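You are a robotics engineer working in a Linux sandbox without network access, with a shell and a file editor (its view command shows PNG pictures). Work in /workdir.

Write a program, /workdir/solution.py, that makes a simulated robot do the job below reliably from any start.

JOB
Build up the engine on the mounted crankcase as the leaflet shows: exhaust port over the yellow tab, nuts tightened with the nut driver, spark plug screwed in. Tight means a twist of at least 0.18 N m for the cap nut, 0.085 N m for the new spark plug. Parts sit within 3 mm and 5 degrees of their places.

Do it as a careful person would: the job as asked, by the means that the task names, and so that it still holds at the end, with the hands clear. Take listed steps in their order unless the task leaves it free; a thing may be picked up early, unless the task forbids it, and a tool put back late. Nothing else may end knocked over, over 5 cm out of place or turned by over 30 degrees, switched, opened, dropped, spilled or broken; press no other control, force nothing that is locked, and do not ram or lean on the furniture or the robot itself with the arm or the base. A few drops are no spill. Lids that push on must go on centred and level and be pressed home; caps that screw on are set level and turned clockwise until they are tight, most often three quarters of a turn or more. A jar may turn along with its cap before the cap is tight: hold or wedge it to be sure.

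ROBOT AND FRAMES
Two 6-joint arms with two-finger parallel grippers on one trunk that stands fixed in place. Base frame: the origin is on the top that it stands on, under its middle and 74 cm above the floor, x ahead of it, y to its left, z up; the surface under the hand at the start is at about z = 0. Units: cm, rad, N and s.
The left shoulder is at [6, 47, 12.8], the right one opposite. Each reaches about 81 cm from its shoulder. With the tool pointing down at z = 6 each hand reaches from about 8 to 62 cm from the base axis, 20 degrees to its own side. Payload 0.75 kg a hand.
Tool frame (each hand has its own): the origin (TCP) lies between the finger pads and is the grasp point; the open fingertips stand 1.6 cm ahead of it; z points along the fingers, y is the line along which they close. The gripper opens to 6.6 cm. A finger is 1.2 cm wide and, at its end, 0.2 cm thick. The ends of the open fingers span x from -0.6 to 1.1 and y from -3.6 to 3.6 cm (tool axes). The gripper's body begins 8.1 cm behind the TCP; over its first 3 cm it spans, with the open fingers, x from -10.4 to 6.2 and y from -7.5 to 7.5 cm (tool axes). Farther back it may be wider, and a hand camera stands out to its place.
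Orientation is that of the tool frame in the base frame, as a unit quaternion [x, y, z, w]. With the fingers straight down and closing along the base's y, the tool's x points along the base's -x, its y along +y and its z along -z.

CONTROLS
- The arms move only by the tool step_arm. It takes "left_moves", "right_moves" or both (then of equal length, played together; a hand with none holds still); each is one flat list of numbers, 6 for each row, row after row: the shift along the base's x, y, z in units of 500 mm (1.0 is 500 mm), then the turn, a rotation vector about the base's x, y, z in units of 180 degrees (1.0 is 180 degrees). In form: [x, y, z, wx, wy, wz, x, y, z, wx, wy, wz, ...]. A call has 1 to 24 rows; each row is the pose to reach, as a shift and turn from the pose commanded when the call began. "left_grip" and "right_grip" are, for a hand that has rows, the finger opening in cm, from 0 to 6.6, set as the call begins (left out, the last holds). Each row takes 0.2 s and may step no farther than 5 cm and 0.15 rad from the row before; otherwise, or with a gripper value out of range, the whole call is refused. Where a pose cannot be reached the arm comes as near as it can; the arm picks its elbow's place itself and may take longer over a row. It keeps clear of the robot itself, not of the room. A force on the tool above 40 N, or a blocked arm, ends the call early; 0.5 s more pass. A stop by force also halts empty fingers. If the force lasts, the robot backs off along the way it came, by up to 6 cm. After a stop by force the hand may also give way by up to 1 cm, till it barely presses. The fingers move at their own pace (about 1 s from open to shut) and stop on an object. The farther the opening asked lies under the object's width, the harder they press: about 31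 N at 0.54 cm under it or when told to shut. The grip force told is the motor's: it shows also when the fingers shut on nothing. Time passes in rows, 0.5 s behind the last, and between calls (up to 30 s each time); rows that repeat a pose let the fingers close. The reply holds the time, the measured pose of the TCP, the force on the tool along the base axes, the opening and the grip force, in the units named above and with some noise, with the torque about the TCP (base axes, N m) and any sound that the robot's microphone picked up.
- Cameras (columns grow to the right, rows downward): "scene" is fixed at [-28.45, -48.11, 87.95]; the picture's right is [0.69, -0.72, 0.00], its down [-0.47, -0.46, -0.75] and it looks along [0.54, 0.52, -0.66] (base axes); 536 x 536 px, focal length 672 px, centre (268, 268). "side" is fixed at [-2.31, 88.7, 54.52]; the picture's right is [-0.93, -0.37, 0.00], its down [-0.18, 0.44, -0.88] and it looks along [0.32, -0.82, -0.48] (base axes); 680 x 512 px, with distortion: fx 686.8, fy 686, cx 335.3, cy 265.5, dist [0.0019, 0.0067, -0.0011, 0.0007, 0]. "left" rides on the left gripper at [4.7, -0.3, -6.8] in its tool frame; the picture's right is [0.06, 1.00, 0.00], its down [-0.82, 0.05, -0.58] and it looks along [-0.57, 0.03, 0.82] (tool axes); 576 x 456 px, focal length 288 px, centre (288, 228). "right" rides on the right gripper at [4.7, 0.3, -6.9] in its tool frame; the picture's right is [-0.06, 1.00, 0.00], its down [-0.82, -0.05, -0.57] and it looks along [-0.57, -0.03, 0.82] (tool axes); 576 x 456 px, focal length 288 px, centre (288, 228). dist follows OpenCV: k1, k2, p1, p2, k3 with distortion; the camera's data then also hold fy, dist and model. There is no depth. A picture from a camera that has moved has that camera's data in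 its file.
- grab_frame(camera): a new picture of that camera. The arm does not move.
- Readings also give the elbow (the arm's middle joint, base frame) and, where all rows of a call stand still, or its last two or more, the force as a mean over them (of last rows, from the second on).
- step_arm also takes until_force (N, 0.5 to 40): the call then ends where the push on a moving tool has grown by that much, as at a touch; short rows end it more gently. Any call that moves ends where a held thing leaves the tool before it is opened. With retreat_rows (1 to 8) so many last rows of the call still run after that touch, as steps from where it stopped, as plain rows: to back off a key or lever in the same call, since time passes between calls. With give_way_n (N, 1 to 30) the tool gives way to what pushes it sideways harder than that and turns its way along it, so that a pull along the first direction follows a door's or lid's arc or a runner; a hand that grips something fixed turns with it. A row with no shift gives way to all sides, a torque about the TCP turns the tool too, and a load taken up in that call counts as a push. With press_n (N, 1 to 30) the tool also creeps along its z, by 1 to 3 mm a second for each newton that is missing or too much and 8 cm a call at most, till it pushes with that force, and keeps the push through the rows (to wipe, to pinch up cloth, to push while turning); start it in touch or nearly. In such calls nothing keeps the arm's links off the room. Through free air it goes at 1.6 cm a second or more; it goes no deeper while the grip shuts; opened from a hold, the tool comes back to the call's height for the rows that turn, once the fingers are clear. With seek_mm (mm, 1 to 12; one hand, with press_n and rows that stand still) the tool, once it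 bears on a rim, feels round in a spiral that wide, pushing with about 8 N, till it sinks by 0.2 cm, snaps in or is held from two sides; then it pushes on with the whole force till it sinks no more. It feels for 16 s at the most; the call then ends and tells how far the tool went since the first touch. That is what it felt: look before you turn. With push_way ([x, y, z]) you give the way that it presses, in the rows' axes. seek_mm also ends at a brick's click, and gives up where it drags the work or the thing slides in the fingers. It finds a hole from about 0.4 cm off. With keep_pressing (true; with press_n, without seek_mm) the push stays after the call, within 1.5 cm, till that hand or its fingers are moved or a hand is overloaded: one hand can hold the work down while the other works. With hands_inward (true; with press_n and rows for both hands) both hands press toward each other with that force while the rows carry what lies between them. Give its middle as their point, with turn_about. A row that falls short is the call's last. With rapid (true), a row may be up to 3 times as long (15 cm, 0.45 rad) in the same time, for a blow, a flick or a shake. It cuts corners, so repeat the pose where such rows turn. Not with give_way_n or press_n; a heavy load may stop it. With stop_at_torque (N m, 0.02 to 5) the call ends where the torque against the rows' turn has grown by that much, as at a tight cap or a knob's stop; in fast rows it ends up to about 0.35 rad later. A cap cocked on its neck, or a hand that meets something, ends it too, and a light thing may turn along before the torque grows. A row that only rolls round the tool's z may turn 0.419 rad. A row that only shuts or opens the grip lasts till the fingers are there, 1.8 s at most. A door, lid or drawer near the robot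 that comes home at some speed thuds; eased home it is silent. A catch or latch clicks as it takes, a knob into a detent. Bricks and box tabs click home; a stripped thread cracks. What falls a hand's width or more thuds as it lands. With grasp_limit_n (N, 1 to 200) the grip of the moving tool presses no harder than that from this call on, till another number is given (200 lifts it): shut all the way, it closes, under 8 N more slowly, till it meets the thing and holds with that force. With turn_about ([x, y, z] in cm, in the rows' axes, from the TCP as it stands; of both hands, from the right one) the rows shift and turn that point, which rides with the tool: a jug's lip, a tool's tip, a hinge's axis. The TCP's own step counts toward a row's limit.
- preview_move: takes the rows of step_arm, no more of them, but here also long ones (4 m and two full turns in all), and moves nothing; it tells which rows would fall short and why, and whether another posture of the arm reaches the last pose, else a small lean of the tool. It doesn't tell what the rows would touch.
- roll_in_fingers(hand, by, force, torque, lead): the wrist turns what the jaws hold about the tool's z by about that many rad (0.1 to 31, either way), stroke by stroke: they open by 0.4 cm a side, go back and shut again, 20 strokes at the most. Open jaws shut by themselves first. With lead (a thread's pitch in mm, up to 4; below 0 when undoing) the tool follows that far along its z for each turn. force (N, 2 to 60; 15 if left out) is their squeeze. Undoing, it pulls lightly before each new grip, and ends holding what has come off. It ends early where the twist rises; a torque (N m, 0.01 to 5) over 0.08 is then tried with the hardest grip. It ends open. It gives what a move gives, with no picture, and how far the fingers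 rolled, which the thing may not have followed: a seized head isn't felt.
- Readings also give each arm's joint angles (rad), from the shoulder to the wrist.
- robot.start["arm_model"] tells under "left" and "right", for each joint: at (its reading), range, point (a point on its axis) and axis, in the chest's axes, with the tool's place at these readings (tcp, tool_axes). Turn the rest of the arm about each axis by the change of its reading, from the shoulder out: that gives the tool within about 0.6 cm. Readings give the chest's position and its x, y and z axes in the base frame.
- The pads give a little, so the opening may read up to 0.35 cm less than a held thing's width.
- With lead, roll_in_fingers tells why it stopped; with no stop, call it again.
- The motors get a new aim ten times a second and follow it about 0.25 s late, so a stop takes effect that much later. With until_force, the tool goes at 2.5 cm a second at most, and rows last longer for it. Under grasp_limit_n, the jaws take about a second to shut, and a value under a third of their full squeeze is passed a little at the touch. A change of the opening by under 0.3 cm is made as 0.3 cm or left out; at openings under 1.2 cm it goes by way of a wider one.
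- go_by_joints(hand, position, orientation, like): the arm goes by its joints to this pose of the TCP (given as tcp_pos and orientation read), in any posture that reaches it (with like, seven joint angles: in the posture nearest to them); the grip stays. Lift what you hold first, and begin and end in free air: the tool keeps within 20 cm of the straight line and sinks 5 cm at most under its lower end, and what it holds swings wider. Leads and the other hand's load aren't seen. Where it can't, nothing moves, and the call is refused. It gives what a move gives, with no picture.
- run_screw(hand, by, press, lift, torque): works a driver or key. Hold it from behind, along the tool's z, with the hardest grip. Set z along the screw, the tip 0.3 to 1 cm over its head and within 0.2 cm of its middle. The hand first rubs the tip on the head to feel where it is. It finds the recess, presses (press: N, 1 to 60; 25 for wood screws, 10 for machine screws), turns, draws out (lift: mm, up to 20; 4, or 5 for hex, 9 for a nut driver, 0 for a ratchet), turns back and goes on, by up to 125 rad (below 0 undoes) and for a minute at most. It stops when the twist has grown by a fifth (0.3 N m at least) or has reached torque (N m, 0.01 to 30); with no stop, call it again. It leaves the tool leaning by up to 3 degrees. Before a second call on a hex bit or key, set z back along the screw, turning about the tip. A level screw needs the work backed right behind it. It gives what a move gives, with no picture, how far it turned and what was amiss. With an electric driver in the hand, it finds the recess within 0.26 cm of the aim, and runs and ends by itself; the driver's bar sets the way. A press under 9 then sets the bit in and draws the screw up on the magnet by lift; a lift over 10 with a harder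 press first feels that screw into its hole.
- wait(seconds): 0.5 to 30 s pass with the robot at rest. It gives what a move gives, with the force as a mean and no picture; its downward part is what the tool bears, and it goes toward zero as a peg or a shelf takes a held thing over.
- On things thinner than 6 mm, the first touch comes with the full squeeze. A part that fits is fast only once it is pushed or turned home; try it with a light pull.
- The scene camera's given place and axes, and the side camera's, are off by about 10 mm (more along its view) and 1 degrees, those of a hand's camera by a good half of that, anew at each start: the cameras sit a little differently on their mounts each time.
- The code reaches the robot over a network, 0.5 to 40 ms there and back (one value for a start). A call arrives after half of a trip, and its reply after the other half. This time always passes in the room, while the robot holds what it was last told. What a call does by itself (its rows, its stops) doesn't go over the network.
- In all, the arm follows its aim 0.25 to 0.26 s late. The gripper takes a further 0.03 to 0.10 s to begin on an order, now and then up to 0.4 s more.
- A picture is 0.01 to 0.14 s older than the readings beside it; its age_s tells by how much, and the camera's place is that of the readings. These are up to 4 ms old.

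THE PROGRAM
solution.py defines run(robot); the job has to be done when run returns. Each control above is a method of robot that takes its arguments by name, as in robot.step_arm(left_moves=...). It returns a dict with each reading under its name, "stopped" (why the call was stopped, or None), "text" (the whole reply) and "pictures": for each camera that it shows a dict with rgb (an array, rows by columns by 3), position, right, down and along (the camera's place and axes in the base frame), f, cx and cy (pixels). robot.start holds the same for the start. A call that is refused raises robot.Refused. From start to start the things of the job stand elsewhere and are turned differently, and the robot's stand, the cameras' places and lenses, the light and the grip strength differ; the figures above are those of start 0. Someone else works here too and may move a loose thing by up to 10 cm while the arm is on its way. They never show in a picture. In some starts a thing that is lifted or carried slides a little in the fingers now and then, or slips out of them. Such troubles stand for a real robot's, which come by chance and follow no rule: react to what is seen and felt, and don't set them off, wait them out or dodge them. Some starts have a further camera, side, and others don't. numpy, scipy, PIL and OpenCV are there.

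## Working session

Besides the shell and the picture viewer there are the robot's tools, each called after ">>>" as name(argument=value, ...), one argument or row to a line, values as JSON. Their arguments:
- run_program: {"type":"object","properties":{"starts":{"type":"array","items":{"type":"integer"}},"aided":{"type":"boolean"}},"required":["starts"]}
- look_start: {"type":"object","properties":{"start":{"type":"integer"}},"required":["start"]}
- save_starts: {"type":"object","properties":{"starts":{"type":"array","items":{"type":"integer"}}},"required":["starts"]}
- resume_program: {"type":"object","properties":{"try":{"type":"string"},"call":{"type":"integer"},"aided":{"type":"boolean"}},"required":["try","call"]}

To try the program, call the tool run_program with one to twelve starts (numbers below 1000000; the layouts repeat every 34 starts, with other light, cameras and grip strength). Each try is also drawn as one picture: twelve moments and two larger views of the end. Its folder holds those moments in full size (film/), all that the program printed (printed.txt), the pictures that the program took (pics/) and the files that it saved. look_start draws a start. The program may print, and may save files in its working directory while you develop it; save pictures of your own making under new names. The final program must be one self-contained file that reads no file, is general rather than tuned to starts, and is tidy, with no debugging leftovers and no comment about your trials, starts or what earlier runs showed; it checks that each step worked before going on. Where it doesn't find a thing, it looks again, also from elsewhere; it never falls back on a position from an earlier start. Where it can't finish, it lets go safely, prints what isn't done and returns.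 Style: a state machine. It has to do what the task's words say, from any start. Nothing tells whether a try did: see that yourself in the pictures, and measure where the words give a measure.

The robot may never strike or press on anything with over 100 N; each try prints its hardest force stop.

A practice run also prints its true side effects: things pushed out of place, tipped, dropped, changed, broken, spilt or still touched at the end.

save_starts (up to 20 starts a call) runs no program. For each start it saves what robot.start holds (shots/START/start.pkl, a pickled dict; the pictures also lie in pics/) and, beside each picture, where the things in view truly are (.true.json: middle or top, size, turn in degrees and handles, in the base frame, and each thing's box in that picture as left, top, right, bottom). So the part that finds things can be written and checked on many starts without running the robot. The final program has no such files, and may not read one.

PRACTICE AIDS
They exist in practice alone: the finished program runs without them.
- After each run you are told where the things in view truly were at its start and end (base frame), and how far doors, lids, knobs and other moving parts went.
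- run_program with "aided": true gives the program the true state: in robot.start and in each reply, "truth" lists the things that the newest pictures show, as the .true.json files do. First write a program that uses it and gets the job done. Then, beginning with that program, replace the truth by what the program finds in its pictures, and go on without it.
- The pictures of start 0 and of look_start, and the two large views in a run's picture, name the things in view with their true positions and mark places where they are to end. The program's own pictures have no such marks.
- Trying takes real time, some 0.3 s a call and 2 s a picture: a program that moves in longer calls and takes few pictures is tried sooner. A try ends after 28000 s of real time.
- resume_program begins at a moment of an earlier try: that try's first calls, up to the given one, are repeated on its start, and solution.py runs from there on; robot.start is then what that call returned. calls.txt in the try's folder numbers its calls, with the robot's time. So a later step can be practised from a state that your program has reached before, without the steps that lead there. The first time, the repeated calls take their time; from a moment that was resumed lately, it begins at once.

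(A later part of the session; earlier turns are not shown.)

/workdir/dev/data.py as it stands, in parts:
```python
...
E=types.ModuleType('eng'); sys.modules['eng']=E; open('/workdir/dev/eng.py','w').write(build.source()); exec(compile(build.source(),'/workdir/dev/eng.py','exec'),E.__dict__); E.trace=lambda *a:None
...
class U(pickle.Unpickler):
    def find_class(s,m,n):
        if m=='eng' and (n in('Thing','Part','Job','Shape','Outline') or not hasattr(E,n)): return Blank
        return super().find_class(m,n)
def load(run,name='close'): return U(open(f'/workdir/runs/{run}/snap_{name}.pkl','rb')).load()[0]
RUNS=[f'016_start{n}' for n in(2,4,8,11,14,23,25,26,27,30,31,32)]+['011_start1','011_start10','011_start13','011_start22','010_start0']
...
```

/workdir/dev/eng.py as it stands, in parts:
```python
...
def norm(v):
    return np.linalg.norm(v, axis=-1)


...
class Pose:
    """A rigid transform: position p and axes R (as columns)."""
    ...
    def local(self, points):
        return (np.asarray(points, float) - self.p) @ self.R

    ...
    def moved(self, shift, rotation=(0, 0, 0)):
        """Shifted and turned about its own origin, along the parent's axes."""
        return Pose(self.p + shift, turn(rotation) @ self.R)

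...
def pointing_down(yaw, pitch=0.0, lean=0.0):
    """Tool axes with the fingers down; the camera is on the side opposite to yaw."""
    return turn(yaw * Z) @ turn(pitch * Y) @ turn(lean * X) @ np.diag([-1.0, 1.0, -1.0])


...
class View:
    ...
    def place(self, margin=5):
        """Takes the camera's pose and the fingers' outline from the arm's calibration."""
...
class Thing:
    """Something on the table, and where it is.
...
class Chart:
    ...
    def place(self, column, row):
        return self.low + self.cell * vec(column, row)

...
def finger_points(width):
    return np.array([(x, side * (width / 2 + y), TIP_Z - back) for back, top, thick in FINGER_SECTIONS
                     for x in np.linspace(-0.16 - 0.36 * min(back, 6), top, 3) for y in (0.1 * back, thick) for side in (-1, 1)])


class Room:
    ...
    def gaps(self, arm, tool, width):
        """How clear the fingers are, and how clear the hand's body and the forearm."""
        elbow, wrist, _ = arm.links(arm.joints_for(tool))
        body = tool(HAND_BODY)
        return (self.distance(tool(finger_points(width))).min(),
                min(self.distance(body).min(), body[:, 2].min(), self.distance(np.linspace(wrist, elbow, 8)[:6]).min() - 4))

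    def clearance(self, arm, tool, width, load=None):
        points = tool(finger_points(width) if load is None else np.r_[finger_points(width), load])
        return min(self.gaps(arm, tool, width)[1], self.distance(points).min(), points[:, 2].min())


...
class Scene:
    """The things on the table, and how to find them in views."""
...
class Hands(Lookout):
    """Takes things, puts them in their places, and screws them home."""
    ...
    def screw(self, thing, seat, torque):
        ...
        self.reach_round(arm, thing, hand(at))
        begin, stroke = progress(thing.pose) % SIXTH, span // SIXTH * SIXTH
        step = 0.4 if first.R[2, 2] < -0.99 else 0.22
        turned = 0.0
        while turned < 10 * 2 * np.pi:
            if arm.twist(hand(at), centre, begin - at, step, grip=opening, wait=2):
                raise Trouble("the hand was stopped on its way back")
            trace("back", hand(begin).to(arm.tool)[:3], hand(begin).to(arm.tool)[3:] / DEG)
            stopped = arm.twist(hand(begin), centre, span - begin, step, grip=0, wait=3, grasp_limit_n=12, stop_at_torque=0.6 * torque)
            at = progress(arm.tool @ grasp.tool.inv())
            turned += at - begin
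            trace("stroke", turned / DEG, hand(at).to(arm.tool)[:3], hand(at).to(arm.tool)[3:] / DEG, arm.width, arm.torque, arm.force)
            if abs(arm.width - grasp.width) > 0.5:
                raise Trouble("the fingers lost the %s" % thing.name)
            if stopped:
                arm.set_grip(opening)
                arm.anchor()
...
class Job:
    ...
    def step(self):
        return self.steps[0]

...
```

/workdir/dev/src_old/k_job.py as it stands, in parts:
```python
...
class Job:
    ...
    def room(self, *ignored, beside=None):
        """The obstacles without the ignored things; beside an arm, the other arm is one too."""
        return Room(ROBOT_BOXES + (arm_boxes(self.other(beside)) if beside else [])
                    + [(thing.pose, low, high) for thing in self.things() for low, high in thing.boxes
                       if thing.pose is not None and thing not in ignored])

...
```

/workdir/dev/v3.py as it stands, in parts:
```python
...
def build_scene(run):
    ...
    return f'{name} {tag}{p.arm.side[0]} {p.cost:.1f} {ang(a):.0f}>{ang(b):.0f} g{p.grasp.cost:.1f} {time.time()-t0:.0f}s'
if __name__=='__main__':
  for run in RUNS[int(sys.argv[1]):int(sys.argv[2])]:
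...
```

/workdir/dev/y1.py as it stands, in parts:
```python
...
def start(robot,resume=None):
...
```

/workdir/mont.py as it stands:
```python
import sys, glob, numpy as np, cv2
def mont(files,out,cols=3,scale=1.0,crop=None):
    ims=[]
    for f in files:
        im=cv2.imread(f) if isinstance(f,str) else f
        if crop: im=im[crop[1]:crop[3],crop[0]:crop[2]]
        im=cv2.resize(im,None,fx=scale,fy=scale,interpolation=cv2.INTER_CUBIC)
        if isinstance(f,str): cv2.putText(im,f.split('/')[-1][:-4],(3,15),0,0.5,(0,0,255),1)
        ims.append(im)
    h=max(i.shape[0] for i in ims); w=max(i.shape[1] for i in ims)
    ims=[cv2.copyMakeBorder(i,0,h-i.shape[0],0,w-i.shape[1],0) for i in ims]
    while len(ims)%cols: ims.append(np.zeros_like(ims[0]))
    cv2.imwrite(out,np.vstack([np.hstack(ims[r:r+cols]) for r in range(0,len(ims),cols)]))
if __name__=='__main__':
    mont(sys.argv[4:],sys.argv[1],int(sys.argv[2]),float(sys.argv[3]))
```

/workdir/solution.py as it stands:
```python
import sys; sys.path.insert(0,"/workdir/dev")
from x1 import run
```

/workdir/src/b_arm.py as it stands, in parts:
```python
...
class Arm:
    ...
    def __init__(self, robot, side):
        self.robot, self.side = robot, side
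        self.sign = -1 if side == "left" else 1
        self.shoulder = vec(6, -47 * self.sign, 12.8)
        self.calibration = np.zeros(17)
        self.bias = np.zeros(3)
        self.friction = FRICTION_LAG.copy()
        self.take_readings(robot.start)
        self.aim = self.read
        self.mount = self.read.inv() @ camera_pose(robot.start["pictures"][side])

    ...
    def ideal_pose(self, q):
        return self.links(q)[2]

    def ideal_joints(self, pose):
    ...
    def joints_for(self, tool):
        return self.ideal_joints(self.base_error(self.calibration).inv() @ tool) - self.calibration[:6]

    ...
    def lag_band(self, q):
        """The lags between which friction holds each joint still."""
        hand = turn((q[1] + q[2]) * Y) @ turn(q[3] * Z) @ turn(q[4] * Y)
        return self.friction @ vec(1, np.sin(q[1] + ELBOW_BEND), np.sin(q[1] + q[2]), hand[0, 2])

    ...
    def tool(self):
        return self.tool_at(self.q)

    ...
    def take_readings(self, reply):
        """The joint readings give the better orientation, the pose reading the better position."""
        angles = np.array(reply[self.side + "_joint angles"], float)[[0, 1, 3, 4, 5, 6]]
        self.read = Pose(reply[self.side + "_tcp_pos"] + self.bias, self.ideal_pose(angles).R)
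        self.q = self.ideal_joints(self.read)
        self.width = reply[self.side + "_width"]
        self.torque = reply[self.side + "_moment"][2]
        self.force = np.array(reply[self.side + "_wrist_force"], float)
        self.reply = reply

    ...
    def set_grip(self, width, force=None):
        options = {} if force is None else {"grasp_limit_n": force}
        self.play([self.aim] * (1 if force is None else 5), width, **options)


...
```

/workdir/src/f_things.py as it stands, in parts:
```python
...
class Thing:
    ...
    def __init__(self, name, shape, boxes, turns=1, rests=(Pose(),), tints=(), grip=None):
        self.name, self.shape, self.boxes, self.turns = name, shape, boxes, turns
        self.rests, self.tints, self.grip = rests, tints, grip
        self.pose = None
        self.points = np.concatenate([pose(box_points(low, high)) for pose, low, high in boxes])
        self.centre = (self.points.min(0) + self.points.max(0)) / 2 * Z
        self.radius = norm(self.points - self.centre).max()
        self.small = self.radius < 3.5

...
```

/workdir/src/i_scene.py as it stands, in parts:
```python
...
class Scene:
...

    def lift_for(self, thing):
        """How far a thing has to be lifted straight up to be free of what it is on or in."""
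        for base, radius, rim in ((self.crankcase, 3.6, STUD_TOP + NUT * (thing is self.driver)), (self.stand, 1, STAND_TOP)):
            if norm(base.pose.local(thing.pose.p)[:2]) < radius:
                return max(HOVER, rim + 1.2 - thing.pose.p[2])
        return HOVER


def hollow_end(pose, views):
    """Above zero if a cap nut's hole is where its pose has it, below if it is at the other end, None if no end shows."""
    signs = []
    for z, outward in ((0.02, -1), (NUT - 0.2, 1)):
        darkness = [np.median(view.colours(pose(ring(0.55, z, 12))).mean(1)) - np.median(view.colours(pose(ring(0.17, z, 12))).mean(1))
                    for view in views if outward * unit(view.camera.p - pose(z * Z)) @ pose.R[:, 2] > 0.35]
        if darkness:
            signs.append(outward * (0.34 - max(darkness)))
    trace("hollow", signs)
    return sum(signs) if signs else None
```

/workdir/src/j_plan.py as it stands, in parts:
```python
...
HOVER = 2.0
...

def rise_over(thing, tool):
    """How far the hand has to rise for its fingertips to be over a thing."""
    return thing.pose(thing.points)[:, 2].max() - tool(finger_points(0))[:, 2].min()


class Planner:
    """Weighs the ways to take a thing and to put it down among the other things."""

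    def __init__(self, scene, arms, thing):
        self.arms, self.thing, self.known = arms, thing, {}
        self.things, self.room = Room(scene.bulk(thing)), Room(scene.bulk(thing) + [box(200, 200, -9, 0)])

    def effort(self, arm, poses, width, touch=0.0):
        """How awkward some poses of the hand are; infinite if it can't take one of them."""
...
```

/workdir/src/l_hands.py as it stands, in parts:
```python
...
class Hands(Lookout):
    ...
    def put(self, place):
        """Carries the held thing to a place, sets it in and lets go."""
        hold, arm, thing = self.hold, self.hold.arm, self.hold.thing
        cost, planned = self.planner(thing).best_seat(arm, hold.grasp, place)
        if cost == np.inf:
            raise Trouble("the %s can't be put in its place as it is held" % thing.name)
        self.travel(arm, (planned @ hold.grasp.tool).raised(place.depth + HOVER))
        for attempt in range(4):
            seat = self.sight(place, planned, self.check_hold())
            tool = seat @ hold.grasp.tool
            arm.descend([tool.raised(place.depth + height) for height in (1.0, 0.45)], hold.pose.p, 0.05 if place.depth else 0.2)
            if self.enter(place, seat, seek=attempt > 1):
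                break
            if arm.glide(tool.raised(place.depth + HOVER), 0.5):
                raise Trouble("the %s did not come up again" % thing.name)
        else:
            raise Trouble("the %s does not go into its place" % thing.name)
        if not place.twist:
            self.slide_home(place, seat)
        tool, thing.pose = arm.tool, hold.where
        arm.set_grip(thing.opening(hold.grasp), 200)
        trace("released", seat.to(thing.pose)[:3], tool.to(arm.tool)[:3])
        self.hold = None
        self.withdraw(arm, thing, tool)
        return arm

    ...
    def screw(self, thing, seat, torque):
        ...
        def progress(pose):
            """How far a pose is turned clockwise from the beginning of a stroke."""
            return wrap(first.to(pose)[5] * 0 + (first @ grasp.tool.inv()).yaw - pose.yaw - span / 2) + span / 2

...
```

```bash
cd /workdir && printf 'import sys; sys.path.insert(0,"/workdir/dev")\nfrom y1 import run\n' > solution.py && cd dev && cat > fake.py <<'EOF'
"""kinematic mock of the robot, to shake out the code paths"""
from v3 import *
class Refused(Exception): pass
class Fake:
    Refused=Refused
    def __init__(s,arms):
        s.A={a.side:a for a in arms}; s.t=0; s.n=0; s.w={'left':6.6,'right':6.6}; s.job=None; s.strokes=0; s.M=0
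        s.aim={k:Pose((30,47*(1 if k=='left' else -1),32),pointing_down(0)) for k in s.A}; s.q={k:a.ideal_joints(s.aim[k]) for k,a in s.A.items()}; s.start=s.reply(); s.start['pictures']={k:s.pic(k) for k in s.A}; s.low=99
    def pic(s,k):
        c=s.A[k].ideal_pose(s.q[k])@s.A[k].mount
        return dict(rgb=np.zeros((456,576,3),np.uint8),position=c.p,right=c.R[:,0],down=c.R[:,1],along=c.R[:,2])
    def reply(s,stop=None):
        o=dict(stopped=stop,text='',time=s.t)
        for k,a in s.A.items():
            q=s.q[k]; o.update({k+'_joint angles':np.insert(q,2,0),k+'_tcp_pos':a.ideal_pose(q).p,k+'_width':s.w[k],k+'_moment':[0,0,s.M],k+'_wrist_force':[0,0,0]})
        return o
    def goto(s,k,aim):
        a=s.A[k]; want=a.ideal_joints(aim); lo,hi=a.lag_band(s.q[k]); s.q[k]=np.clip(s.q[k],want-hi,want-lo); s.aim[k]=aim
        if np.any(want<JOINT_LOW-.12) or np.any(want>JOINT_HIGH+.12) or norm(a.ideal_pose(want).p-aim.p)>.05: print('   out of reach',k,want,s.job.step.words)
    def grab_frame(s,camera): s.t+=.3; return dict(pictures={camera:s.pic(camera)})
    def go_by_joints(s,hand,position,orientation,like): s.goto(hand,Pose(position,Rotation.from_quat(orientation).as_matrix())); s.t+=1; return s.reply()
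    def step_arm(s,**a):
        k='left' if 'left_moves' in a else 'right'; rows=np.reshape(a[k+'_moves'],(-1,6))*vec(50,50,50,np.pi,np.pi,np.pi); base=last=s.aim[k]; m=3 if a.get('rapid') else 1; s.n+=1
        assert 1<=len(rows)<=24
        if k+'_grip' in a: s.w[k]=a[k+'_grip'] or s.want-.05; s.M=0 if a[k+'_grip'] else s.M
        if a.get('grasp_limit_n')==200 and a.get(k+'_grip')==0: s.M=.5
        for i,r in enumerate(rows):
            p=base.moved(r[:3],r[3:]); d=last.to(p); last=p; s.t+=.2
            if norm(d[:3])>5*m or norm(d[3:])>.15*m: raise Refused('row too long')
            if norm(s.A[k].ideal_joints(p)-s.A[k].ideal_joints(s.aim[k]))>.7: print('   jump',s.job.step.words,s.A[k].ideal_joints(p),s.A[k].ideal_joints(s.aim[k]))
            s.goto(k,p)
            if 'stop_at_torque' in a and i>3 and s.turn(d[5]): return s.reply('torque')
        s.t+=.5; return s.reply()
    def turn(s,a):
        s.strokes-=a
        if s.strokes>36: s.strokes=0; return True
def go(run,verbose=False):
    sc,arms=build_scene(run)
    for a in arms: a.friction=FRICTION_LAG.copy(); a.bias=np.zeros(3)
    rob=Fake(arms); job=rob.job=Job(rob); H=job.hands
    for a,b in zip(H.arms,arms): a.calibration=b.calibration; a.mount=b.mount
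    for a,b in zip(job.scene.things,sc.things): a.pose=b.pose
    H.engine_error={'left':Pose(),'right':Pose()}
    op=Thing.opening
    def opening(s,g): rob.want=g.width; return op(s,g)
    Thing.opening=opening
    tk=Hands.take
    def take(s,th,arm,g): rob.want=g.width; return tk(s,th,arm,g)
    saved=(E.fit_outline,Scene.locate,Scene.tint,E.hollow_end,Hands.resists_pull)
    E.fit_outline=lambda v,s,p,*a:Fit(p,.8,100); Scene.locate=lambda s,th,c,n=3:Fit(th.pose,.8,100); Scene.tint=lambda *a:1; E.hollow_end=lambda *a:1; Hands.resists_pull=lambda s:True
    L=[]; E.trace=(lambda *a:print('%.0f'%rob.t,*a)) if verbose else (lambda *a:L.append(a))
    E.print=lambda *a:print('  ',*a) if not a[0].startswith('Done') else None
    t0=time.time(); job.run(job.find); print(run,'sim %.0f calls %d cpu %.0f'%(rob.t,rob.n,time.time()-t0),flush=True)
    E.fit_outline,Scene.locate,Scene.tint,E.hollow_end,Hands.resists_pull=saved; Thing.opening=op
if __name__=='__main__':
    for run in RUNS[int(sys.argv[1]):int(sys.argv[2])]: go(run,len(sys.argv)>3)
EOF
timeout 500 python3 fake.py 0 1 2>&1 | tail -30
```

```text
Traceback (most recent call last):
  File "/workdir/dev/fake.py", line 56, in <module>
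    for run in RUNS[int(sys.argv[1]):int(sys.argv[2])]: go(run,len(sys.argv)>3)
                                                        ~~^^^^^^^^^^^^^^^^^^^^^
  File "/workdir/dev/fake.py", line 38, in go
    sc,arms=build_scene(run)
            ~~~~~~~~~~~^^^^^
  File "/workdir/dev/v3.py", line 3, in build_scene
    n=int(run.split('t')[-1]); old=U(open(f'scene_{run}.pkl','rb')).load(); sc=Scene()
                                   ~~~~~~~~~~~~~~~~~~~~~~~~~~~~~~~~~~~~~^^
TypeError: Grip.__new__() missing 1 required positional argument: 'play'
```

```bash
cd /workdir/dev && sed -i "s/        return super().find_class(m,n)/        if m=='eng' and n=='Grip': return type('G',(tuple,),{'__new__':lambda c,*a:tuple.__new__(c,a)})\n        return super().find_class(m,n)/" data.py && timeout 500 python3 fake.py 0 1 2>&1 | tail -30
```

```text
Traceback (most recent call last):
  File "/workdir/dev/fake.py", line 56, in <module>
    for run in RUNS[int(sys.argv[1]):int(sys.argv[2])]: go(run,len(sys.argv)>3)
                                                        ~~^^^^^^^^^^^^^^^^^^^^^
  File "/workdir/dev/fake.py", line 53, in go
    t0=time.time(); job.run(job.find); print(run,'sim %.0f calls %d cpu %.0f'%(rob.t,rob.n,time.time()-t0),flush=True)
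                    ~~~~~~~^^^^^^^^^^
  File "/workdir/dev/eng.py", line 1784, in run
    state = state()
  File "/workdir/dev/eng.py", line 1839, in take
    self.hands.take(thing, plan.arm, plan.grasp)
    ~~~~~~~~~~~~~~~^^^^^^^^^^^^^^^^^^^^^^^^^^^^^
  File "/workdir/dev/eng.py", line 1559, in take
    self.check_hold()
    ~~~~~~~~~~~~~~~^^
  File "/workdir/dev/eng.py", line 1571, in check_hold
    guesses += [hold.pose @ upright(0 * Z, SIXTH / 2)] * thing.small
               ~~~~~~~~~~~~~~~~~~~~~~~~~~~~~~~~~~~~~~~~^~~~~~~~~~~~~
TypeError: can't multiply sequence by non-int of type 'numpy.bool'
```

```bash
cd /workdir && sed -i 's/self.small = self.radius < 3.5/self.small = bool(self.radius < 3.5)/' src/f_things.py && sed -i 's/wrap(first.to(pose)\[5\] \* 0 + (first/wrap((first/' src/l_hands.py && cd dev && timeout 500 python3 fake.py 0 1 2>&1 | tail -30
```

```text
   Trouble: the left arm has no clear way.
   Trouble: the left arm has no clear way.
   Trouble: the left arm has no clear way.
   Trouble: the left arm has no clear way.
   Trouble: the left arm has no clear way.
   Trouble: the left arm has no clear way.
   Trouble: the left arm has no clear way.
   Trouble: the left arm has no clear way.
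   Trouble: the left arm has no clear way.
   Not done: fit the base gasket; fit the barrel; fit the head gasket; fit the head; start cap nut 1; start cap nut 2; start cap nut 3; start cap nut 4; tighten cap nut 1; tighten cap nut 2; tighten cap nut 3; tighten cap nut 4; put the driver back; screw in the spark plug.
016_start2 sim 48 calls 20 cpu 12
```

```bash
cd /workdir/dev && cat > v4.py <<'EOF'
from fake import *
rt=E.route
def route(arm,room,goal,width,load=None,margin=2.5):
    try: return rt(arm,room,goal,width,load,margin)
    except Trouble:
        print('from',arm.tool.p,arm.q,room.clearance(arm,arm.tool,width,load),'to',goal.p,arm.joints_for(goal),room.clearance(arm,goal,width,load),room.gaps(arm,goal,width),None if load is None else load.mean(0)); raise SystemExit
E.route=route
go(RUNS[int(sys.argv[1])],len(sys.argv)>2)
EOF
python3 v4.py 0 v | tail -20
```

```text
11 in hand [-0. -0. -0.] [-0. -0.  0.] 0.8 100 5.8500000000000005
11 == put fit the base gasket
19 in hand [ 0.  0. -0.] [ 0. -0.  0.] 0.8 100 5.8500000000000005
20    miss [-0.01 -0.    0.  ] [-0.01  0.03 -0.  ]
21    miss [-0.  0. -0.] [0. 0. 0.]
22 probe [ 0.   -0.    7.15] asked 7.15 [0. 0. 0.]
22 entered [ 0.   -0.    7.15] [-0. -0. -0.] [0. 0. 0.]
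22 in hand [ 0.  0. -0.] [-0.  0.  0.] 0.8 100 5.8500000000000005
24    miss [ 0.   -0.   -0.01] [0.01 0.   0.  ]
25    miss [ 0.   -0.   -0.11] [0.1  0.05 0.  ]
26    miss [-0.  0. -0.] [0. 0. 0.]
27    miss [-0.  0. -0.] [0. 0. 0.]
28    miss [-0.  0. -0.] [0. 0. 0.]
30 released [ 0.   -0.    0.56] [-0.  0. -0.]
32 confirm base gasket 0.8 100 tint 1 [0. 0. 0.] [0. 0. 0.]
32 == decide fit the base gasket
32 off seat [ 0.   -0.    0.56] [-0. -0. -0.]
32 == take fit the base gasket
32 plan right 2.525386810537496 5.9 0.0 tilts 14.798096530145974 15.230378854058243 True
from [27.26 -2.49 14.05] [1.15 0.5  1.17 0.07 1.25 2.65] 1.000241837776091 to [30. 50. 32.] [-0.09 -0.34  1.61 -0.05  1.89 -0.14] 22.013234655543013 (np.float64(22.013234655543013), np.float64(25.492155656201376)) None
```

```bash
cd /workdir && python3 - <<'EOF'
def sub(f,a,b):
    s=open(f).read(); assert a in s,(f,a); open(f,'w').write(s.replace(a,b,1))
F='src/i_scene.py'
s=open(F).read(); i=s.index('    def lift_for('); j=s.index('def hollow_end(')
s=s[:i]+'''    def rim(self, thing):
        """The height of the studs, the nut or the stand that a thing is on or in."""
        for base, radius, rim in ((self.crankcase, 3.6, STUD_TOP + NUT * (thing is self.driver)), (self.stand, 1, STAND_TOP)):
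            if norm(base.pose.local(thing.pose.p)[:2]) < radius:
                return rim
        return 0.0

    def lift_for(self, thing):
        """How far a thing has to be lifted straight up to be free."""
        return max(HOVER, self.rim(thing) + 1.2 - thing.pose.p[2])

    def rise_over(self, thing, tool):
        """How far a hand at a thing has to rise for its fingertips to be level with the top of it and its place."""
        return max(thing.pose(thing.points)[:, 2].max(), self.rim(thing)) - tool(finger_points(0))[:, 2].min()


'''+s[j:]
open(F,'w').write(s)
F='src/j_plan.py'
s=open(F).read(); i=s.index('def rise_over('); j=s.index('class Planner')
open(F,'w').write(s[:i]+s[j:])
F='src/l_hands.py'
s=open(F).read(); s=s.replace('rise_over(','self.scene.rise_over('); open(F,'w').write(s)
sub(F,'''        tool, thing.pose = arm.tool, hold.where
''','''        tool, thing.pose = arm.tool, hold.where if place.twist else planned
''')
sub(F,'seat.to(thing.pose)[:3], tool.to','seat.to(hold.where)[:3], tool.to')
EOF
cd dev; (timeout 550 python3 fake.py 0 8 > o1.txt 2>&1 & timeout 550 python3 fake.py 8 17 > o2.txt 2>&1; wait); cat o1.txt o2.txt | cut -c1-220 | head -80
```

```text
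   The engine is built.
016_start2 sim 980 calls 442 cpu 26
   out of reach right [ 1.46  0.74  0.2  -0.59  2.22 -1.75] tighten cap nut 1
   out of reach right [ 1.44  0.68  0.2  -0.54  2.24 -1.73] tighten cap nut 1
   out of reach right [ 1.42  0.66  0.2  -0.48  2.25 -1.72] tighten cap nut 1
   out of reach right [ 1.4   0.65  0.2  -0.42  2.27 -1.71] tighten cap nut 1
   out of reach right [ 1.38  0.63  0.2  -0.35  2.28 -1.7 ] tighten cap nut 1
   out of reach right [ 1.35  0.62  0.2  -0.29  2.3  -1.68] tighten cap nut 1
   out of reach right [ 1.28  0.58  0.28 -0.27  2.27 -1.61] tighten cap nut 1
   out of reach right [ 1.21  0.53  0.35 -0.26  2.25 -1.53] tighten cap nut 1
   The engine is built.
016_start4 sim 981 calls 437 cpu 28
   The engine is built.
016_start8 sim 913 calls 416 cpu 25
   out of reach right [ 1.04  0.65  0.29  0.03  2.19 -1.55] tighten cap nut 3
   out of reach right [ 1.04  0.68  0.21  0.03  2.24 -1.55] tighten cap nut 3
   out of reach right [ 1.04  0.63  0.21  0.03  2.25 -1.55] tighten cap nut 3
   out of reach right [ 1.04  0.62  0.21  0.03  2.26 -1.55] tighten cap nut 3
   out of reach right [ 1.04  0.61  0.21  0.03  2.27 -1.55] tighten cap nut 3
   out of reach right [ 1.04  0.6   0.21  0.03  2.28 -1.55] tighten cap nut 3
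   out of reach right [ 1.03  0.58  0.24  0.07  2.26 -1.41] tighten cap nut 4
   out of reach right [ 1.03  0.56  0.25  0.1   2.23 -1.26] tighten cap nut 4
   out of reach right [ 1.02  0.53  0.26  0.14  2.21 -1.12] tighten cap nut 4
   out of reach right [ 1.02  0.51  0.28  0.17  2.19 -0.98] tighten cap nut 4
   out of reach right [ 1.02  0.49  0.29  0.2   2.17 -0.83] tighten cap nut 4
   The engine is built.
016_start11 sim 899 calls 412 cpu 23
   jump start cap nut 3 [ 1.05 -0.05  1.94  0.08  0.42  3.03] [ 1.1  -0.05  1.94 -0.16  0.42 -2.94]
   jump tighten cap nut 1 [ 1.1   0.17  1.29 -0.01  1.13 -3.14] [1.08 0.17 1.29 0.06 1.13 3.02]
   out of reach right [ 1.1   0.17  1.29 -0.01  1.13 -3.14] tighten cap nut 1
   out of reach left [ 1.24  0.73  0.21 -0.54  2.17  1.43] tighten cap nut 3
   out of reach left [ 1.21  0.67  0.21 -0.44  2.19  1.46] tighten cap nut 3
   out of reach left [ 1.17  0.66  0.21 -0.34  2.21  1.48] tighten cap nut 3
   out of reach left [ 1.14  0.64  0.21 -0.24  2.23  1.5 ] tighten cap nut 3
   out of reach left [ 1.1   0.63  0.21 -0.13  2.24  1.53] tighten cap nut 3
   out of reach left [ 1.06  0.62  0.2  -0.02  2.25  1.56] tighten cap nut 3
   The engine is built.
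016_start14 sim 1195 calls 520 cpu 39
   jump start cap nut 3 [ 1.01 -0.04  2.3   2.98  0.46  0.12] [ 1.09 -0.04  2.3  -2.94  0.46 -0.16]
   out of reach left [ 1.23  0.73  0.21 -0.5   2.18  1.38] tighten cap nut 3
   out of reach left [ 1.19  0.67  0.21 -0.4   2.2   1.41] tighten cap nut 3
   out of reach left [ 1.16  0.65  0.21 -0.3   2.22  1.43] tighten cap nut 3
   out of reach left [ 1.12  0.64  0.21 -0.19  2.23  1.45] tighten cap nut 3
   out of reach left [ 1.08  0.63  0.21 -0.09  2.25  1.48] tighten cap nut 3
   out of reach left [1.05 0.62 0.21 0.02 2.26 1.51] tighten cap nut 3
   jump tighten cap nut 4 [1.02 0.25 1.16 0.02 1.15 3.13] [ 1.05  0.26  1.15 -0.05  1.16 -3.02]
   out of reach left [1.02 0.25 1.16 0.02 1.15 3.13] tighten cap nut 4
   out of reach left [1.04 0.81 0.21 0.02 2.1  1.49] screw in the spark plug
   out of reach left [1.04 0.76 0.21 0.02 2.11 1.49] screw in the spark plug
   out of reach left [1.04 0.75 0.21 0.02 2.12 1.49] screw in the spark plug
   out of reach left [1.04 0.74 0.21 0.02 2.13 1.49] screw in the spark plug
   The engine is built.
016_start23 sim 1169 calls 513 cpu 37
   out of reach right [1.14 0.46 1.06 0.09 1.06 3.09] start cap nut 3
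   jump start cap nut 3 [ 1.16  0.46  1.06  0.02  1.06 -3.06] [1.14 0.46 1.06 0.09 1.06 3.09]
   out of reach right [ 1.16  0.46  1.06  0.02  1.06 -3.06] start cap nut 3
   The engine is built.
016_start25 sim 1063 calls 481 cpu 33
   out of reach right [ 1.21  0.77  0.22 -0.68  2.15 -1.67] tighten cap nut 2
   out of reach right [ 1.17  0.7   0.22 -0.57  2.16 -1.65] tighten cap nut 2
   out of reach right [ 1.14  0.68  0.22 -0.46  2.18 -1.63] tighten cap nut 2
   out of reach right [ 1.1   0.66  0.22 -0.34  2.2  -1.6 ] tighten cap nut 2
   out of reach right [ 1.06  0.64  0.22 -0.22  2.22 -1.57] tighten cap nut 2
   out of reach right [ 1.02  0.63  0.22 -0.1   2.23 -1.54] tighten cap nut 2
   out of reach right [ 0.97  0.62  0.22  0.02  2.24 -1.51] tighten cap nut 2
   out of reach right [ 0.99  0.58  0.28 -0.01  2.18 -1.64] tighten cap nut 3
   The engine is built.
016_start26 sim 937 calls 437 cpu 27
   out of reach right [ 1.46  0.74  0.21 -0.56  2.2  -1.76] tighten cap nut 1
   out of reach right [ 1.45  0.68  0.21 -0.52  2.21 -1.75] tighten cap nut 1
   out of reach right [ 1.44  0.67  0.21 -0.49  2.22 -1.74] tighten cap nut 1
   out of reach right [ 1.42  0.65  0.21 -0.45  2.24 -1.74] tighten cap nut 1
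   out of reach right [ 1.41  0.64  0.21 -0.41  2.25 -1.73] tighten cap nut 1
   out of reach right [ 1.39  0.63  0.21 -0.37  2.26 -1.72] tighten cap nut 1
   out of reach right [ 1.38  0.62  0.21 -0.32  2.27 -1.71] tighten cap nut 1
   out of reach right [ 1.31  0.57  0.29 -0.31  2.25 -1.64] tighten cap nut 1
   out of reach left [ 1.51  0.76  0.21 -0.69  2.18  1.4 ] tighten cap nut 1
   out of reach left [ 1.47  0.69  0.21 -0.58  2.2   1.43] tighten cap nut 1
   out of reach left [ 1.43  0.67  0.21 -0.47  2.22  1.45] tighten cap nut 1
   out of reach left [ 1.39  0.65  0.21 -0.35  2.23  1.48] tighten cap nut 1
```

```bash
cd /workdir; ls; wc -l src/*; cat build.py; cat dev/o2.txt | tail -60
```

```text
__pycache__
build.py
dev
mont.py
pics
runs
shots
solution.py
src
start0
view
  117 src/a_geometry.py
  228 src/b_arm.py
  126 src/c_view.py
  147 src/d_calibrate.py
  114 src/e_outline.py
  145 src/f_things.py
   74 src/g_find.py
  108 src/h_plan.py
  153 src/i_scene.py
  114 src/j_plan.py
  187 src/k_cell.py
  231 src/l_hands.py
  157 src/m_job.py
 1901 total
import glob,sys
def source(): return ''.join(open(f).read() for f in sorted(glob.glob('/workdir/src/[a-z]_*.py')))
if __name__=='__main__':
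    open('/workdir/dev/eng.py','w').write(source())
    if 'final' in sys.argv: open('/workdir/solution.py','w').write(source())
   out of reach right [ 1.15  0.63  0.21 -0.31  2.31 -1.39] tighten cap nut 3
   out of reach right [ 1.17  0.62  0.21 -0.36  2.33 -1.41] tighten cap nut 3
   out of reach right [ 1.15  0.6   0.25 -0.32  2.29 -1.27] tighten cap nut 3
   out of reach right [ 1.14  0.58  0.27 -0.29  2.26 -1.14] tighten cap nut 3
   out of reach right [ 1.13  0.55  0.29 -0.26  2.22 -1.  ] tighten cap nut 3
   out of reach right [ 1.06  0.65  0.29 -0.02  2.19 -1.49] tighten cap nut 3
   out of reach right [ 1.06  0.68  0.21 -0.02  2.24 -1.49] tighten cap nut 3
   out of reach right [ 1.06  0.63  0.21 -0.02  2.25 -1.49] tighten cap nut 3
   out of reach right [ 1.06  0.62  0.21 -0.02  2.26 -1.49] tighten cap nut 3
   out of reach right [ 1.06  0.61  0.21 -0.02  2.27 -1.49] tighten cap nut 3
   out of reach right [ 1.06  0.6   0.21 -0.02  2.28 -1.49] tighten cap nut 3
   out of reach right [ 1.07  0.58  0.25 -0.05  2.24 -1.62] tighten cap nut 4
   out of reach right [ 1.08  0.55  0.28 -0.07  2.21 -1.75] tighten cap nut 4
   The engine is built.
011_start13 sim 907 calls 417 cpu 24
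   out of reach left [ 1.34  0.83  0.21 -0.23  2.09  1.46] screw in the spark plug
   out of reach left [ 1.31  0.78  0.21 -0.15  2.1   1.48] screw in the spark plug
   out of reach left [ 1.28  0.76  0.21 -0.07  2.12  1.49] screw in the spark plug
   out of reach left [1.25 0.75 0.21 0.01 2.13 1.5 ] screw in the spark plug
   out of reach left [1.22 0.74 0.21 0.09 2.14 1.51] screw in the spark plug
Traceback (most recent call last):
  File "/workdir/dev/fake.py", line 56, in <module>
    for run in RUNS[int(sys.argv[1]):int(sys.argv[2])]: go(run,len(sys.argv)>3)
                                                        ~~^^^^^^^^^^^^^^^^^^^^^
  File "/workdir/dev/fake.py", line 53, in go
    t0=time.time(); job.run(job.find); print(run,'sim %.0f calls %d cpu %.0f'%(rob.t,rob.n,time.time()-t0),flush=True)
                    ~~~~~~~^^^^^^^^^^
  File "/workdir/dev/eng.py", line 1787, in run
    state = state()
  File "/workdir/dev/eng.py", line 1892, in finish
    self.hands.park(arm)
    ~~~~~~~~~~~~~~~^^^^^
  File "/workdir/dev/eng.py", line 1371, in park
    self.travel(arm, goal)
    ~~~~~~~~~~~^^^^^^^^^^^
  File "/workdir/dev/eng.py", line 1381, in travel
    arm.swing(arm.tool_at(q), grip)
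    ~~~~~~~~~^^^^^^^^^^^^^^^^^^^^^^
  File "/workdir/dev/eng.py", line 274, in swing
    if self.follow(path, grip, rest=1):
       ~~~~~~~~~~~^^^^^^^^^^^^^^^^^^^^
  File "/workdir/dev/eng.py", line 262, in follow
    return self.play(aims[:1] * wait + aims[1:] + aims[-1:] * rest, grip, **options)
           ~~~~~~~~~^^^^^^^^^^^^^^^^^^^^^^^^^^^^^^^^^^^^^^^^^^^^^^^^^^^^^^^^^^^^^^^^
  File "/workdir/dev/eng.py", line 247, in play
    stopped = self.call("step_arm", **arguments)["stopped"]
              ~~~~~~~~~^^^^^^^^^^^^^^^^^^^^^^^^^
  File "/workdir/dev/eng.py", line 231, in call
    self.take_readings(getattr(self.robot, control)(**arguments))
                       ~~~~~~~~~~~~~~~~~~~~~~~~~~~~^^^^^^^^^^^^^
  File "/workdir/dev/fake.py", line 31, in step_arm
    s.goto(k,p)
    ~~~~~~^^^^^
  File "/workdir/dev/fake.py", line 19, in goto
    if np.any(want<JOINT_LOW-.12) or np.any(want>JOINT_HIGH+.12) or norm(a.ideal_pose(want).p-aim.p)>.05: print('   out of reach',k,want,s.job.step.words)
                                                                                                                                         ^^^^^^^^^^
  File "/workdir/dev/eng.py", line 1781, in step
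    return self.steps[0]
           ~~~~~~~~~~^^^
IndexError: list index out of range
```

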